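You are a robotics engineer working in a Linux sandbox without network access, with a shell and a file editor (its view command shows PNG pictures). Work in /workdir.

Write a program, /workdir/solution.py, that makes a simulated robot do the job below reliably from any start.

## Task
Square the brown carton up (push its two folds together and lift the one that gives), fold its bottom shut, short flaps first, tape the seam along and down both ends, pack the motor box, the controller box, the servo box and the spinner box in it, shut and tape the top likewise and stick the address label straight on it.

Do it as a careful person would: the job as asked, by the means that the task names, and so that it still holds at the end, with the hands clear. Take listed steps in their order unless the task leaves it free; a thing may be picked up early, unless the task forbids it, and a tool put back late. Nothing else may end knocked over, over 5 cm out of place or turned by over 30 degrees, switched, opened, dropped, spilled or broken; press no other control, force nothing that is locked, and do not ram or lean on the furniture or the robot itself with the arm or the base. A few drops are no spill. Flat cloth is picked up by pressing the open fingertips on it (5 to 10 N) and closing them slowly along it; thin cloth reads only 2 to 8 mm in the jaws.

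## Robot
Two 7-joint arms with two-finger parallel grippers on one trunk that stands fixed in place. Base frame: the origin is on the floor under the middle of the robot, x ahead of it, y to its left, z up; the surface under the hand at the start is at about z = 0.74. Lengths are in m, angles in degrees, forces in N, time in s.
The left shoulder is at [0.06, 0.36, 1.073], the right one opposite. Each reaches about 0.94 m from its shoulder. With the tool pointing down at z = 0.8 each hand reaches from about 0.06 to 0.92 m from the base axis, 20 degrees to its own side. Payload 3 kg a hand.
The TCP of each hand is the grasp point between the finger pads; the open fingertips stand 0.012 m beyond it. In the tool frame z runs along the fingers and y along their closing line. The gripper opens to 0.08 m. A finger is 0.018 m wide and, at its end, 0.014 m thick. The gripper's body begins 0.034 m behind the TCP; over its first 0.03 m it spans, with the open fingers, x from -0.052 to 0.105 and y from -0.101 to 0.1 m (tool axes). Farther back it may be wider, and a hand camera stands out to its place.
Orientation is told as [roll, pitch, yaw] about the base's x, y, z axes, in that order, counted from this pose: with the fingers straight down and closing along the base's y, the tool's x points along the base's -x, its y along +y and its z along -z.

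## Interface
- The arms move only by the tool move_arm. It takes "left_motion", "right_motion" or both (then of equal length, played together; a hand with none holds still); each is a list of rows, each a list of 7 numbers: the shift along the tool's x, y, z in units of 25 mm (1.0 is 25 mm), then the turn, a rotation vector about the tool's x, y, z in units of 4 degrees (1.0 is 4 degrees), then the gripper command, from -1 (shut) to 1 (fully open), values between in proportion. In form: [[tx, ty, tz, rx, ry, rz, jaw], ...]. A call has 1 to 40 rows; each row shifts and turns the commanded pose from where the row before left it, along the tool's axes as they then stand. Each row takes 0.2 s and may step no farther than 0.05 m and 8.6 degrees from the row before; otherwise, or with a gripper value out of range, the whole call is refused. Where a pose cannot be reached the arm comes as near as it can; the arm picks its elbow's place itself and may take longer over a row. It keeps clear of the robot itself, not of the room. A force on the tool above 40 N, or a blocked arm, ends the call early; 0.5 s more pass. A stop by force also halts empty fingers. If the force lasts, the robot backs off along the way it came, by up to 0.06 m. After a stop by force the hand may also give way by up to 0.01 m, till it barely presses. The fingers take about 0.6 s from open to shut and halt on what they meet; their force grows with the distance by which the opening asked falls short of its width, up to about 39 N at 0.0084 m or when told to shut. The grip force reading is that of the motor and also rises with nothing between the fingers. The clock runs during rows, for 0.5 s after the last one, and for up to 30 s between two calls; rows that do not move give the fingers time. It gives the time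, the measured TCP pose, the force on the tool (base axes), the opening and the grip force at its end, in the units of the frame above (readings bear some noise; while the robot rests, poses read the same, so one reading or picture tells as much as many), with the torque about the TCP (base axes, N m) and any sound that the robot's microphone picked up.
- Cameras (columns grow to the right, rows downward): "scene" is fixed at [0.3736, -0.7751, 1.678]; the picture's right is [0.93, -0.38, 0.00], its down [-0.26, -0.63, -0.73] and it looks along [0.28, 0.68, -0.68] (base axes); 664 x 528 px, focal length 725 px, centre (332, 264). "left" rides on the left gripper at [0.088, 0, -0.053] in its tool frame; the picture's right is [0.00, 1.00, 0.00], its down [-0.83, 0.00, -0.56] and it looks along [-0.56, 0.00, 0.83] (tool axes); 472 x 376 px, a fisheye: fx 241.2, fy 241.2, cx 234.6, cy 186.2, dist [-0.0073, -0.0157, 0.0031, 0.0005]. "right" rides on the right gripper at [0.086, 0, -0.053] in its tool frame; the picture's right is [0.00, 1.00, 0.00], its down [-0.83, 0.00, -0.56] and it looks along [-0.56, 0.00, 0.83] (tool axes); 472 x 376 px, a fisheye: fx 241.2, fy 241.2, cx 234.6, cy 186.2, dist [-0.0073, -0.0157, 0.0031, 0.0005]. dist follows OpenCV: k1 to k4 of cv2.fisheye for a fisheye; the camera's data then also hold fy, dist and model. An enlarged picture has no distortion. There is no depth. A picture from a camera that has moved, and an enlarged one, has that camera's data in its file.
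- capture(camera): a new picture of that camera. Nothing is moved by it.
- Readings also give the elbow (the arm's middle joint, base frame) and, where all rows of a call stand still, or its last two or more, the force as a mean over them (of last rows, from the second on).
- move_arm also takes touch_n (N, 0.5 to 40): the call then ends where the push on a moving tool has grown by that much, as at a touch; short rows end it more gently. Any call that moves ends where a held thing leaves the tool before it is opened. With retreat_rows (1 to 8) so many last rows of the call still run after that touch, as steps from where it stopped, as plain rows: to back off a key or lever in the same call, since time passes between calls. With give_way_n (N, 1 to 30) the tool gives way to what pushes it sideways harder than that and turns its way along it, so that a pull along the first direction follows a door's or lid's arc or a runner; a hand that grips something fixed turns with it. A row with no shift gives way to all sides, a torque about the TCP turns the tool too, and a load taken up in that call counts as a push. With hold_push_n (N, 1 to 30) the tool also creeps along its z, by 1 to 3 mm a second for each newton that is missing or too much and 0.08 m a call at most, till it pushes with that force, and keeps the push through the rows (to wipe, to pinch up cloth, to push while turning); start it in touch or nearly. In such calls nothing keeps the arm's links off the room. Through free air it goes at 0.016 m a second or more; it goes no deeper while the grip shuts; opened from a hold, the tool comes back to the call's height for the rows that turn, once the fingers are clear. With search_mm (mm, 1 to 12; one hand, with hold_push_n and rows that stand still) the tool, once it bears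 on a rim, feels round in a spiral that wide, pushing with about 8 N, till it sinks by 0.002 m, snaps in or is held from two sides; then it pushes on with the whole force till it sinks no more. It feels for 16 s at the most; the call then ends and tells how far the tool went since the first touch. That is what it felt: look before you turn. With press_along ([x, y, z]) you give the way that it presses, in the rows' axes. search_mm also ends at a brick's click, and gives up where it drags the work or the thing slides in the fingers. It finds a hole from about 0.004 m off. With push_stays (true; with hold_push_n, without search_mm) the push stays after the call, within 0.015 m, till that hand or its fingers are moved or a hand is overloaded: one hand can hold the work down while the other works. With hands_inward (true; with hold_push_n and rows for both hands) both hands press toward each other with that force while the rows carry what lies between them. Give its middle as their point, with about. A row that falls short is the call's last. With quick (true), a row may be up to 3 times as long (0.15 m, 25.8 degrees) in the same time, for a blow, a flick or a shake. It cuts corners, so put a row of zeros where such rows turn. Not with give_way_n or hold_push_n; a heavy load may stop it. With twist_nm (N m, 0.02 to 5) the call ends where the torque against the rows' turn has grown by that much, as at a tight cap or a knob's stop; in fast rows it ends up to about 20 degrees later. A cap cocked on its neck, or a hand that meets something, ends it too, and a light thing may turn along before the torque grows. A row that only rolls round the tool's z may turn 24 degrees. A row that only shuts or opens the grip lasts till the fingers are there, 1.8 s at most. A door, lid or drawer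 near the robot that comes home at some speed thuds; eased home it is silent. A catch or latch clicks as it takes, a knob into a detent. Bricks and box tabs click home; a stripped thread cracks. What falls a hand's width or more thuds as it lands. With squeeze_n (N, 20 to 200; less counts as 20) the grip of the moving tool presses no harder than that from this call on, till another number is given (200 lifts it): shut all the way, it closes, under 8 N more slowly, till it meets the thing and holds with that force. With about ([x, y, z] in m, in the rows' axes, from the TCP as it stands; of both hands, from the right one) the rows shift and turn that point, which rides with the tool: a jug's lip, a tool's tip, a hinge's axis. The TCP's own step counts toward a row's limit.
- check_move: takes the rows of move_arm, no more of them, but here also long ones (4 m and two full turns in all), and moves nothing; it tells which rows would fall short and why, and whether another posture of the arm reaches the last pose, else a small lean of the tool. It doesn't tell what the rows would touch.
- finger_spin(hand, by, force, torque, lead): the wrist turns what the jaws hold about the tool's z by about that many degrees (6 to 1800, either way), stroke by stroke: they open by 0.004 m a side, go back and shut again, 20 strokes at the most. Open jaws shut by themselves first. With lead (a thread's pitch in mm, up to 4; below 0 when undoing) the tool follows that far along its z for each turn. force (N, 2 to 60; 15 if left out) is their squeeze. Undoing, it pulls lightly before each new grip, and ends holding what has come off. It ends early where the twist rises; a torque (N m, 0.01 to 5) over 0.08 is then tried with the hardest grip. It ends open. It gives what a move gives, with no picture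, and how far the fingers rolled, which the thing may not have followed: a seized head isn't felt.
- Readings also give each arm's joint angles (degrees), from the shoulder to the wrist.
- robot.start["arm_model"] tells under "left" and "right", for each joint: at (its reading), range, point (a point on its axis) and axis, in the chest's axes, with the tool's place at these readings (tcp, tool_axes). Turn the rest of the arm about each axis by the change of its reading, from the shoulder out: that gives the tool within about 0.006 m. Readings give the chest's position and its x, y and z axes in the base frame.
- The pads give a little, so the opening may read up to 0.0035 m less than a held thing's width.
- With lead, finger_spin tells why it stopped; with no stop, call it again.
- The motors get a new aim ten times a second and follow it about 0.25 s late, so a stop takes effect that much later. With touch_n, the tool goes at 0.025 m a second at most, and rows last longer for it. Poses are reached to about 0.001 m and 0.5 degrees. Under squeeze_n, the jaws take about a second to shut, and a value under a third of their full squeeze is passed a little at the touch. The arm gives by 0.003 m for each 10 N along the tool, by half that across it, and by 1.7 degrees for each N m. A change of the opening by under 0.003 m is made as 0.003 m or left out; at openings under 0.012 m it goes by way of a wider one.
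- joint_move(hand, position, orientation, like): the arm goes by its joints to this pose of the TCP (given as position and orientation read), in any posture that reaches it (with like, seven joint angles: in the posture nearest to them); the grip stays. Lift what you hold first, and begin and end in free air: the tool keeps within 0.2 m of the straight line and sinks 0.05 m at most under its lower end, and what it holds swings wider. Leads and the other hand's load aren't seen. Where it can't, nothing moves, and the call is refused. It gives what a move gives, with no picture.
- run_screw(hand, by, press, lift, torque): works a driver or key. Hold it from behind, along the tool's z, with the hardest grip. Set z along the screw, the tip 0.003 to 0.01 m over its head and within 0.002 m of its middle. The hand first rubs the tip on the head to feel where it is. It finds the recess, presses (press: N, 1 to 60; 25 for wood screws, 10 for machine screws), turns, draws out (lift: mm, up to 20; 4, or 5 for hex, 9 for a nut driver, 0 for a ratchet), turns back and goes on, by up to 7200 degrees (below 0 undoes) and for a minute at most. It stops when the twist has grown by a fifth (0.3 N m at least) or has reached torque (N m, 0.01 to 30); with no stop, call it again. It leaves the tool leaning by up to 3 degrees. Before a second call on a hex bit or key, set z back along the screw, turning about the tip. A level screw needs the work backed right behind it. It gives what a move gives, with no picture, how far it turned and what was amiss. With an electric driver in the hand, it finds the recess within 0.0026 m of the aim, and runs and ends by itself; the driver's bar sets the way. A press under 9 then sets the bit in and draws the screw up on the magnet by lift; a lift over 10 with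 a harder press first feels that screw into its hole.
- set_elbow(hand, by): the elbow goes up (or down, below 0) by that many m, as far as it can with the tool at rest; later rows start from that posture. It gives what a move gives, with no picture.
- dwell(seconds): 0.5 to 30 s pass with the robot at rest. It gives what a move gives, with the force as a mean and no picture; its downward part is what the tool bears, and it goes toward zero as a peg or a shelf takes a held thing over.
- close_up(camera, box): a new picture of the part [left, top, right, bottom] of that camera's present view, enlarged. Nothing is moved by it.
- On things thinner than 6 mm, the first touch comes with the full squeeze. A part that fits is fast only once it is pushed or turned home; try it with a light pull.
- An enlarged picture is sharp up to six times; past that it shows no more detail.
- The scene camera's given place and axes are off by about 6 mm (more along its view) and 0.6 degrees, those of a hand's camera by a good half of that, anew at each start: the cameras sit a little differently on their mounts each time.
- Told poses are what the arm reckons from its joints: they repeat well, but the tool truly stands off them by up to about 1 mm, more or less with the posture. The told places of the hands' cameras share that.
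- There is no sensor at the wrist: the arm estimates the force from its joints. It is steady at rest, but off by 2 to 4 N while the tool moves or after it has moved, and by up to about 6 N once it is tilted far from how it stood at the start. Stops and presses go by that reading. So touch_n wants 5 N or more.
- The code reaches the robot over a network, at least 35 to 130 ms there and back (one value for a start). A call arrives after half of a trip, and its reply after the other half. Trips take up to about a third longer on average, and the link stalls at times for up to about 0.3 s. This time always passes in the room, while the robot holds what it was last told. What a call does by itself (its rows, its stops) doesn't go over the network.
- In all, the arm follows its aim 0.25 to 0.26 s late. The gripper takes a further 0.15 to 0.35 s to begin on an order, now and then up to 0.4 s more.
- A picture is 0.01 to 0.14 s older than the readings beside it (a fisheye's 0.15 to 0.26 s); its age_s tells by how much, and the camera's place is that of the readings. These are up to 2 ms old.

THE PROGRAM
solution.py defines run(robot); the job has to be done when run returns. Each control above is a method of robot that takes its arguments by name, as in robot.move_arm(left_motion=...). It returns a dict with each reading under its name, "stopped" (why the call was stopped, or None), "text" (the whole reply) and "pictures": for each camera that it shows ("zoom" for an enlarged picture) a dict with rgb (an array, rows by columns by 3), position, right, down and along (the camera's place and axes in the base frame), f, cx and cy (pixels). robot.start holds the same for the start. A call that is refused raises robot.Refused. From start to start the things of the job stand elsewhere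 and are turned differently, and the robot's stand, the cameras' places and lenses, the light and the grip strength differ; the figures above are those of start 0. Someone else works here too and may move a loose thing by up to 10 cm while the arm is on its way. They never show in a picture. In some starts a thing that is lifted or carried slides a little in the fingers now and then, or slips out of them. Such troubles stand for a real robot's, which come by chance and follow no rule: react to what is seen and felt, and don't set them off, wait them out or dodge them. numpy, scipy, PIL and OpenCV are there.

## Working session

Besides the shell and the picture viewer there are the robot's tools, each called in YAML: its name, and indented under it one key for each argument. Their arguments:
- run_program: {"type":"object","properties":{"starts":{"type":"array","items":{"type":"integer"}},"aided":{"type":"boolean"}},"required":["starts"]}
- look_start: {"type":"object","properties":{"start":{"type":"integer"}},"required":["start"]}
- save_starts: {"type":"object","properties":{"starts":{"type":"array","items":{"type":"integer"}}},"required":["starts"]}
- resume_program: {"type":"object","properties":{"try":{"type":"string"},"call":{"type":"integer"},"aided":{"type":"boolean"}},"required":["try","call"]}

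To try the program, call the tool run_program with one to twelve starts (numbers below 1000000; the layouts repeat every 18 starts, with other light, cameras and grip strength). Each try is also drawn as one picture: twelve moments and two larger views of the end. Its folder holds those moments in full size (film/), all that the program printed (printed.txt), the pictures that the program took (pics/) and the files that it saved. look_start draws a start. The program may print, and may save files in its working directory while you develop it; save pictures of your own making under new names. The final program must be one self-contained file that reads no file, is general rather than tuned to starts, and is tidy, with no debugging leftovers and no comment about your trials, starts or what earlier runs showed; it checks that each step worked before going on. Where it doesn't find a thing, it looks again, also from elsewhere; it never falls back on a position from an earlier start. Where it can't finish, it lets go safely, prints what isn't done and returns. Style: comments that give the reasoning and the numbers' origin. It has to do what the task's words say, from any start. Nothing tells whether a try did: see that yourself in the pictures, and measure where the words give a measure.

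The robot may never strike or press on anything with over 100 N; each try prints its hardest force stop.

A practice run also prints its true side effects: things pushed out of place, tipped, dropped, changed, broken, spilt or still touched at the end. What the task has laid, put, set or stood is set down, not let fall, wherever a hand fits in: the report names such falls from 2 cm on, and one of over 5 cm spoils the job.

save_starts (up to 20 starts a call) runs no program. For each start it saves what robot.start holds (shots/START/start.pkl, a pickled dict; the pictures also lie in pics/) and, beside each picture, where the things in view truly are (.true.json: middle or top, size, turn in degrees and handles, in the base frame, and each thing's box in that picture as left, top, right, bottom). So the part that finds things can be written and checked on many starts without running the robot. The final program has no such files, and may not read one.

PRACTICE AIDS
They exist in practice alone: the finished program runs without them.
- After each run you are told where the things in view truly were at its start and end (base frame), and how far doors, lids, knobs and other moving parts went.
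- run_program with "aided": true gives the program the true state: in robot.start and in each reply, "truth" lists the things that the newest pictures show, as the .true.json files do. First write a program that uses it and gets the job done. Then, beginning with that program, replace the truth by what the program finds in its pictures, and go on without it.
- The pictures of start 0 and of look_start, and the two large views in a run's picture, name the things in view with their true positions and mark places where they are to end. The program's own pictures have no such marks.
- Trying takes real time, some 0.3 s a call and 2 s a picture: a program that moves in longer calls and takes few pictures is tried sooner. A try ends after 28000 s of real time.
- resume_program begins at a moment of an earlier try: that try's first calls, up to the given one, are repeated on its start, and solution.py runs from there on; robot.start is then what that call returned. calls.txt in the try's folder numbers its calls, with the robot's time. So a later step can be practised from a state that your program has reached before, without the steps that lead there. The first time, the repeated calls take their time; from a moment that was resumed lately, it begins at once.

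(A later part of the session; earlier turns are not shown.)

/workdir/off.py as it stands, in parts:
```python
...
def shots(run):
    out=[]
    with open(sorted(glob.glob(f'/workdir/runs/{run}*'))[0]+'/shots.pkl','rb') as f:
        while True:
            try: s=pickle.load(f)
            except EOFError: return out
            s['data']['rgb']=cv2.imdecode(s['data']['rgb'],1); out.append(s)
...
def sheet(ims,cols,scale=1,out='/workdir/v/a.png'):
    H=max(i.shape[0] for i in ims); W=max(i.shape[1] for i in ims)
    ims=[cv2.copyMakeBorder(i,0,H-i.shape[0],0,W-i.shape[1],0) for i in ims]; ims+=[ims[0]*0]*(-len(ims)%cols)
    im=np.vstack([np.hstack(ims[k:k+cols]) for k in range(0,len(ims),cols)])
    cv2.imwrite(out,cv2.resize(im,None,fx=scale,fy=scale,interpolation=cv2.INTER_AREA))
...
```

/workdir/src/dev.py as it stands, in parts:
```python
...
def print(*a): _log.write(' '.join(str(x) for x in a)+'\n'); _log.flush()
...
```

```bash
cd /workdir; sed -n '/^== 1 /,/^== 3/p' runs/077_start13/log.txt | grep -v '^  \[[0-9]*\][jd].*| $' | cut -c1-170 | sed -n '12,45p'; echo; sed -n '/^== 18 /,$p' runs/077_start4/log.txt | cut -c1-170 | grep -v '^  \[[0-9]*\][jd].*| $' | head -22
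```

```text
  [99]m R 456,-145,784 F0,-1,2 w80  | 
  [100]m R 455,-144,767 F0,-1,1 w80  | 
  [101]m R 455,-144,765 F-1,-1,3 w80  | 
  [102]m R 455,-144,765 F-2,-2,9 w80  | 
  [103]m R 442,-150,765 F4,-1,7 w80  | C=432,-74,742,y-82,t0
  [104]m R 439,-150,854 F-1,0,-0 w80  | 
spot flat 0.98 [  0.441  -0.15  -82.48 ] err -1.3,-1.6,-0.5
  [111]m L 414,56,865 F1,1,2 w30 R 463,-313,879 F-0,-1,1 w80  | 
  [114]m L 414,56,768 F-0,1,1 w30 R 462,-313,781 F-0,-2,0 w80  | 
  [115]m L 414,55,755 F1,1,2 w30 R 462,-313,769 F-1,-2,1 w80  | 
  [116]m L 416,41,755 F-4,24,4 w30 R 461,-298,770 F3,-22,-0 w80  | C=432,-78,742,y-82,t0
  [117]m L 416,41,755 F-5,30,6 w30 R 461,-298,770 F4,-29,0 w80  | 
  [118]m L 416,43,755 F-1,18,2 w30 R 460,-284,827 F1,-20,6 w80  | lw=25 C=432,-77,742,y-82,t0
squeeze 19.228398802324314 0.012618100637252537
  [119]m L 414,56,755 F1,-0,-0 w30 R 463,-312,768 F-1,1,0 w80  | lw=2
Trouble: the folds do not give.
  [120]m R 462,-313,980 F0,-2,-1 w80  | 
  [121]m L 414,57,980 F0,1,-1 w30  | 
spot flat 0.98 [  0.441  -0.152 -82.438] err -1.3,-1.1,-0.4
  [127]m L 414,54,865 F0,1,0 w30 R 462,-315,877 F0,-2,1 w80  | 
  [130]m L 414,53,767 F-0,2,2 w30 R 463,-315,780 F0,-2,1 w80  | 
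  [131]m L 414,54,755 F-0,2,3 w30 R 463,-316,767 F-1,-2,1 w80  | 
  [132]m L 417,39,755 F-4,20,5 w30 R 461,-300,768 F2,-21,0 w80  | lw=3 C=433,-80,742,y-82,t0
  [133]m L 417,39,755 F-5,29,7 w30 R 461,-300,768 F3,-28,0 w80  | 
  [134]m L 417,40,755 F-2,17,4 w30 R 460,-286,826 F1,-19,6 w80  | lw=26 C=433,-79,742,y-82,t0
squeeze 18.139984396664893 0.013753048580128375
  [135]m L 417,43,757 F-1,18,1 w30 R 445,-168,911 F-0,-14,18 w80  | lw=88 C=434,-81,746,y-82,t2
  [136]m L 415,48,767 F0,2,1 w30  | lw=85 C=433,-77,742,y-82,t0
[137]m L 398,168,954 F0,-1,-0 w30  | lw=56 C=427,-19,751,y-83,t5 JUMP servo(525,140,755,y-15,t0)
[138]m R 427,-49,866 F0,-3,1 w80  | lw=50 C=423,122,742,y-87,t0 JUMP servo(519,268,755,y2,t0) spinner(572,231,760,y20,t0)
  [139]m R 427,-47,865 F0,-3,1 w80  | lw=49 C=423,126,742,y-87,t0 servo(519,272,755,y2,t0)
  [140]m R 427,-45,863 F1,-4,2 w80  | lw=48 C=423,131,742,y-87,t0 servo(519,276,755,y2,t0)
  [141]m R 426,-43,860 F1,-3,1 w80  | lw=46 C=423,135,742,y-88,t0 servo(519,280,755,y2,t0)
  [142]m R 426,-41,859 F0,-4,1 w80  | C=423,138,742,y-88,t0 servo(519,283,755,y2,t0)

== 18 stick the label on (after call 647, t=999.3, real 504)
  [652]m R 450,-329,1100 F1,-0,-0 w50  | 
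spot label 0.97 [0.943 0.221 9.655] err -2.3,-1.2,-0.3
  [662]m L 855,206,966 F0,-0,1 w48  | 
  [665]m L 884,211,826 F0,0,0 w30  | 
  [668]m L 904,214,827 F-0,-1,2 w30  | 
  [669]m L 904,214,835 F-0,0,0 w14  |  label(946,222,822,y-80,t9)
  [670]m L 904,214,835 F0,-0,1 w0  |  label(946,222,825,y-80,t5)
  [671]m L 899,213,845 F1,-1,-0 w0  |  label(941,221,830,y-80,t18)
  [672]m L 845,204,935 F-0,-1,-0 w0  |  label(880,211,906,y-80,t42)
  [675]j L 607,46,1001 F2,-1,2 w0 q-1,12,30,124,-73,23,-181  |  label(635,46,965,y-92,t54)
  [676]m L 608,48,1000 F-1,-0,1 w0  | 
  [677]m L 608,47,916 F0,-1,2 w0  |  label(634,47,879,y-91,t56)
  [680]m L 576,49,864 F-1,1,6 w0  | lt=98 C=608,-68,790,y178,t90 label(616,49,852,y-91,t2)
  [681]m L 581,48,866 F0,-2,1 w14  | C=609,-69,790,y178,t90 label@l(-1,-17,31)
  [682]d  |  label(614,48,853,y-92,t19)
  [683]m L 561,49,868 F1,-1,1 w14  | C=608,-69,790,y179,t90 label(610,48,840,y-92,t1)
  [684]m L 531,51,906 F2,-1,-1 w14  | 
label_on [-0.0001  0.0412  0.5304] ([0.61, 0.048, 0.84], -92.0, 1)
== 19 press the label down (after call 690, t=1066.2, real 592)
  [692]m L 640,47,913 F-1,-2,0 w20  | 
  [693]m L 640,47,868 F-1,-2,2 w20  | 
```

```bash
cd /workdir; cat off.py t9.py | head -70; ls runs/077_start12/ runs/077_start12/pics | head -40
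```

```text
# offline helpers: exec the src parts, load pictures
import glob,pickle,json,os,time
for f in sorted(glob.glob('/workdir/src/[0-9]*.py')): exec(compile(open(f).read(),f,'exec'))
np.set_printoptions(precision=4,suppress=True,linewidth=200)
from lay import layout
def white_of(rgb):
    g=np.asarray(rgb,float)[40:240,90:380].reshape(-1,3); g=g[g.mean(1)>np.median(g.mean(1))]; return np.median(g,0)
def start_pics(i):
    s=pickle.load(open(f'/workdir/shots/{i}/start.pkl','rb')); out={}
    for h in SIDE:
        R=Rotation.from_euler('xyz',s[h+'_orientation'],degrees=True).as_matrix()@DOWN
        out[h]=Picture(s['pictures'][h],Pose(vec(*s[h+'_position']),R,0.08),np.zeros(6),white_of(s['pictures'][h]['rgb']))
    return out
def shots(run):
    out=[]
    with open(sorted(glob.glob(f'/workdir/runs/{run}*'))[0]+'/shots.pkl','rb') as f:
        while True:
            try: s=pickle.load(f)
            except EOFError: return out
            s['data']['rgb']=cv2.imdecode(s['data']['rgb'],1); out.append(s)
def overlay(p,*faces,mask=None,k=2):
    im=cv2.resize(np.ascontiguousarray(p.data['rgb'][...,::-1]),None,fx=k,fy=k,interpolation=cv2.INTER_CUBIC)
    if mask is not None: cv2.drawContours(im,[(o*k+k//2) for o in outlines(mask)],-1,(255,0,255),1)
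    cv2.drawContours(im,[o*k for o in outlines(p.seen)],-1,(255,255,0),1)
    for F in faces:
        for f in p.project(F): cv2.polylines(im,[(((f+0.5)*k-0.5).clip(-3000,3000)*16).astype(np.int32)],True,(0,255,0),1,cv2.LINE_AA,4)
    return im
def sheet(ims,cols,scale=1,out='/workdir/v/a.png'):
    H=max(i.shape[0] for i in ims); W=max(i.shape[1] for i in ims)
    ims=[cv2.copyMakeBorder(i,0,H-i.shape[0],0,W-i.shape[1],0) for i in ims]; ims+=[ims[0]*0]*(-len(ims)%cols)
    im=np.vstack([np.hstack(ims[k:k+cols]) for k in range(0,len(ims),cols)])
    cv2.imwrite(out,cv2.resize(im,None,fx=scale,fy=scale,interpolation=cv2.INTER_AREA))
class FA:
    def __init__(s): s.room={}
def fake_eyes():
    e=Eyes.__new__(Eyes); e.arms=FA(); e.places={}; e.sizes={n:b.size for n,b in BOXES.items()}; return e
def run_pics(run,mounts=True):
    "shots of a run as Pictures (with the mounts that its log reports)"
    d=sorted(glob.glob(f'/workdir/runs/{run}*'))[0]; mount={h:np.zeros(6) for h in SIDE}
    lines=list(open(d+'/log.txt'))
    if not any(l.startswith('mount') for l in lines):
        for f in sorted(glob.glob(f'/workdir/runs/*_start{d.split("start")[-1]}/log.txt')):
            if f<d: lines+=[l for l in open(f) if l.startswith('mount')]
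    for l in lines:
        if l.startswith('mount') and mounts: mount[l.split()[1]]=np.array(l[l.index('[')+1:l.index(']')].split(),float)*[1e-3,1e-3,1e-3,1,1,1]
    white={h:white_of(cv2.imread(glob.glob(f'/workdir/runs/*_start{d.split("start")[-1]}/pics/000_{h}.png')[0])[...,::-1]) for h in SIDE}
    S=shots(run)
    for s in S:
        if s['hand'] in SIDE: s['pic']=Picture(s['data'],Pose(*s['pose']),mount[s['hand']],white[s['hand']])
    return S
TRUE={'flat':'brown carton','gun':'red tape gun','label':'address label'}
def true_place(T,n):
    t=T.get(TRUE.get(n,n))
    if not t: return None
    y=t['yaw']+(90 if n=='label' else 0); c=vec(*t['centre'])+turn(Z,y)@{'flat':vec(0.075,0,0),'gun':vec(0.035,0.007,0)}.get(n,vec(0,0,0))
    return vec(c[0],c[1],y)
def true_carton(T,rim):
    f,b=T['brown carton'],T['brown carton back wall']; g=lambda n:T.get('brown carton '+n,{}).get('now',0)
    c=(vec(*f['centre'])+vec(*b['centre']))/2; e='bottom' if rim==RIM_ON_FLAPS else 'top'
    return Carton(vec(c[0],c[1],f['yaw']),rim,90-g('left wall'),(g(f'right {e} flap'),g(f'left {e} flap')),(g(f'back {e} flap'),g(f'front {e} flap')))
from off import *
import sys
S=shots(sys.argv[1]); ns=[int(a) for a in sys.argv[2:]]
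sheet([cv2.resize(x['data']['rgb'][...,::-1],(400,320)) for x in S if x['n'] in ns],3)
runs/077_start12/:
calls.txt
film
film.png
known.pkl
known0.pkl
log.txt
pics
printed.txt
shots.pkl
solution.py
state_00.b64
state_01.b64
state_02.b64
state_03.b64
state_04.b64
state_05.b64
state_06.b64
state_07.b64
state_08.b64
state_09.b64
state_10.b64
state_11.b64
state_12.b64
state_13.b64
state_14.b64
state_15.b64
state_16.b64
state_17.b64
state_18.b64

runs/077_start12/pics:
000_left.json
000_left.png
000_right.json
000_right.png
000_scene.json
000_scene.png
003_right.json
003_right.png
```

```bash
cd /workdir; python3 - <<'E'
from off import *
ims=[]
for r,ns in(('077_start12',(656,659,666,671,681)),('077_start4',None)):
    S=[s for s in shots(r) if s['tag'].startswith('stick')]
    print([s['n'] for s in S][:9])
    ims+=[cv2.resize(x['data']['rgb'][...,::-1],(472,376)) for x in S[2:6]]
sheet(ims,4,0.8)
E
```

```text
[649, 656, 659, 666, 671, 681, 685, 689, 693]
[659, 664, 667, 674, 679, 690]
```

View /workdir/v/a.png

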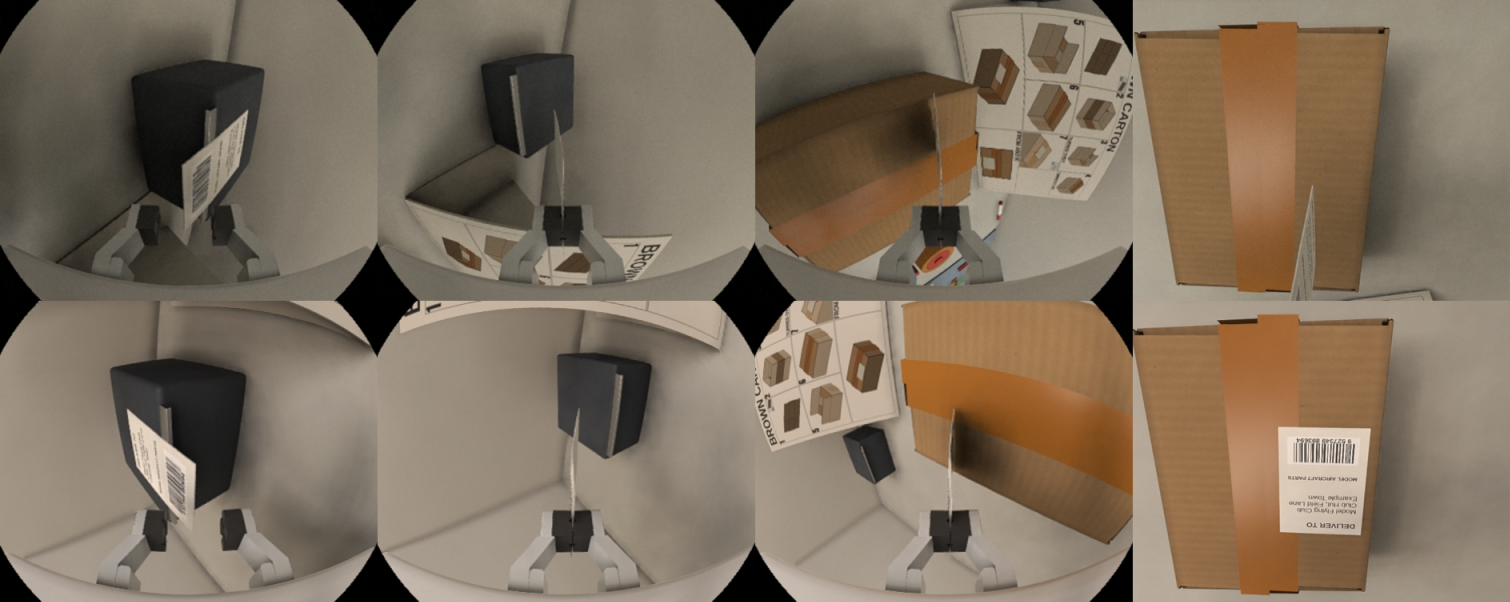

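```bash
cd /workdir; for d in runs/07[0-7]*; do f=$d/log.txt; n=$(grep -n '^squeeze' $f | tail -1 | cut -d: -f1); [ -n "$n" ] && { echo "$d $(sed -n ${n}p $f | cut -c1-14)"; sed -n "$((n+1)),$((n+5))p" $f | sed 's/ w[0-9]*//g; s/ servo.*//' | cut -c1-110; }; done | head -70
```

```text
runs/075_start3 squeeze 15.527
  [98]m L 418,71,756 F1,15,0 R 430,-140,912 F2,-8,20  | lw=87
  [99]m L 417,76,766 F2,0,1  | lw=85
  [100]m L 410,198,953 F1,0,1  | 
  [101]m R 422,-22,870 F1,-3,6  | lw=135
  [102]m R 422,-21,870 F1,-4,11  | 
runs/075_start5 squeeze 15.556
  [104]m L 452,51,757 F1,13,-2 R 449,-162,912 F-1,-9,18  | lw=87 C=449,-75,747,y-91,t3
  [105]m L 450,56,766 F0,0,-0  | lw=85 C=449,-74,742,y-91,t0
  [106]m L 453,178,954 F-1,-0,-1  | 
  [107]m R 450,-44,870 F-0,-2,2  | lw=127 C=450,-47,742,y-91,t0
  [108]m R 450,-41,868 F-1,-2,3  | lw=129 C=450,-46,742,y-91,t0
runs/077_start11 squeeze 16.616
  [154]m L 450,44,757 F0,11,-0 R 442,-168,912 F0,-8,19  | lw=87
  [155]m L 449,49,767 F-0,-0,1  | lw=85
  [156]m L 453,172,954 F-0,-0,-0  | 
  [157]m R 444,-48,868 F-1,-0,1  | lw=130
  [158]m R 445,-46,866 F-1,0,1  | lw=131
runs/077_start12 squeeze 14.801
  [113]m L 470,44,757 F1,15,-2 R 441,-166,912 F-2,-8,17  | lw=87 C=451,-79,746,y-97,t2
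  [114]m L 469,50,767 F1,2,-1  | lw=85 C=451,-79,742,y-97,t0
  [115]m L 484,171,954 F1,0,-0  | 
  [116]m R 457,-49,872 F-0,-3,7  | lw=135 C=452,-81,742,y-97,t0
  [117]m R 457,-47,871 F-0,-5,11  | C=452,-80,742,y-97,t0
runs/077_start13 squeeze 18.139
  [135]m L 417,43,757 F-1,18,1 R 445,-168,911 F-0,-14,18  | lw=88 C=434,-81,746,y-82,t2
  [136]m L 415,48,767 F0,2,1  | lw=85 C=433,-77,742,y-82,t0
[137]m L 398,168,954 F0,-1,-0  | lw=56 C=427,-19,751,y-83,t5 JUMP
[138]m R 427,-49,866 F0,-3,1  | lw=50 C=423,122,742,y-87,t0 JUMP
  [139]m R 427,-47,865 F0,-3,1  | lw=49 C=423,126,742,y-87,t0
runs/077_start3 squeeze 18.287
  [123]m L 406,64,757 F-0,16,1 R 423,-146,912 F-1,-8,22  | lw=88
  [124]m L 405,69,768 F2,0,1  | lw=86
  [125]m L 395,190,954 F1,0,2  | 
  [126]m R 412,-27,870 F-0,-2,2  | lw=135
  [127]m R 412,-26,869 F-0,-4,7  | 
runs/077_start4 squeeze 14.738
  [115]m L 447,45,757 F1,12,-0 R 441,-167,912 F-1,-8,22  | lw=87
  [116]m L 445,50,766 F-0,-2,-2  | lw=84
  [117]m L 450,171,954 F-1,-2,1  | lw=85
  [118]m R 444,-49,869 F0,-2,0  | lw=133
  [119]m R 444,-47,867 F0,-2,0  | lw=134
runs/077_start9 squeeze 15.310
  [116]m L 441,48,756 F-1,13,-1 R 444,-165,912 F2,-9,20  | lw=87 C=442,-77,746,y-90,t2
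  [117]m L 440,53,766 F1,-0,0  | lw=85 C=442,-77,742,y-90,t0
  [118]m L 440,175,954 F0,-0,0  | 
  [119]m R 442,-47,872 F0,-4,7  | lw=135 C=442,-78,742,y-90,t0
  [120]m R 443,-45,871 F0,-5,12  | C=442,-77,742,y-90,t0
```

```bash
cd /workdir; grep -H '^squeeze' runs/*/log.txt | cut -c6-60; grep -h -B3 '^squeeze' runs/074_start3/log.txt | cut -c1-140 | head -12; for d in runs/077*; do echo $d $(grep -o ' [a-z]*@[lr]([-0-9,]*)' $d/log.txt | tr -d '\n' | cut -c1-400); done
```

```text
075_start3/log.txt:squeeze 15.52716504257355 0.01486230
075_start5/log.txt:squeeze 15.556796192790623 0.0144352
077_start11/log.txt:squeeze 16.616200126861436 0.014618
077_start12/log.txt:squeeze 14.801312267380666 0.015
077_start13/log.txt:squeeze 19.228398802324314 0.012618
077_start13/log.txt:squeeze 18.139984396664893 0.013753
077_start3/log.txt:squeeze 18.287598707268593 0.0136985
077_start4/log.txt:squeeze 14.738423237770933 0.015
077_start9/log.txt:squeeze 15.310192772584442 0.0149950
runs/077_start11 gun@r(-36,18,7) gun@r(-38,17,7) motor@l(-31,0,5) controller@l(-29,-0,-1) motor@l(-41,1,27) motor@l(-41,1,24) controller@l(-28,-1,-4) servo@l(8,-0,17) servo@l(11,0,19) servo@l(11,-0,21) spinner@l(1,-1,15) servo@l(-4,1,49) spinner@l(2,-1,13) gun@r(-36,17,6) label@l(1,19,36)
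runs/077_start12 gun@r(-37,18,8) gun@r(-35,17,8) gun@r(-37,17,10) motor@l(-31,-0,5) motor@l(-33,-0,4) controller@l(-27,0,-1) motor@l(-40,1,28) servo@l(12,1,19) servo@l(10,0,19) servo@l(9,-0,21) spinner@l(4,0,15) servo@l(-6,-0,49) servo@l(-5,-0,46) spinner@l(3,0,12) gun@r(-36,18,7) label@l(3,21,34)
runs/077_start13
runs/077_start3 gun@r(-37,18,8) gun@r(-39,16,9) motor@l(-30,-0,5) controller@l(-28,-1,-1) motor@l(-39,1,28) servo@l(11,-0,18) servo@l(10,-1,20) spinner@l(2,0,15) servo@l(-7,0,48) gun@r(-38,17,8) gun@r(-37,19,8) gun@r(-38,17,7) gun@r(-38,17,9) label@l(-0,-19,36)
runs/077_start4 gun@r(-35,17,7) gun@r(-37,18,7) gun@r(-36,16,7) motor@l(-31,-1,5) motor@l(-32,-1,5) motor@l(-31,1,5) motor@l(-33,2,5) motor@l(-33,-1,5) controller@l(-29,-0,-2) controller@l(-31,-1,-3) servo@l(8,-0,18) servo@l(8,-0,20) spinner@l(2,1,16) spinner@l(-0,0,15) servo@l(-7,-1,49) gun@r(-35,17,7) gun@r(-35,19,6) gun@r(-36,17,6) gun@r(-36,17,8) label@l(-1,-17,31)
runs/077_start9 gun@r(-36,17,7) gun@r(-37,17,7)
```

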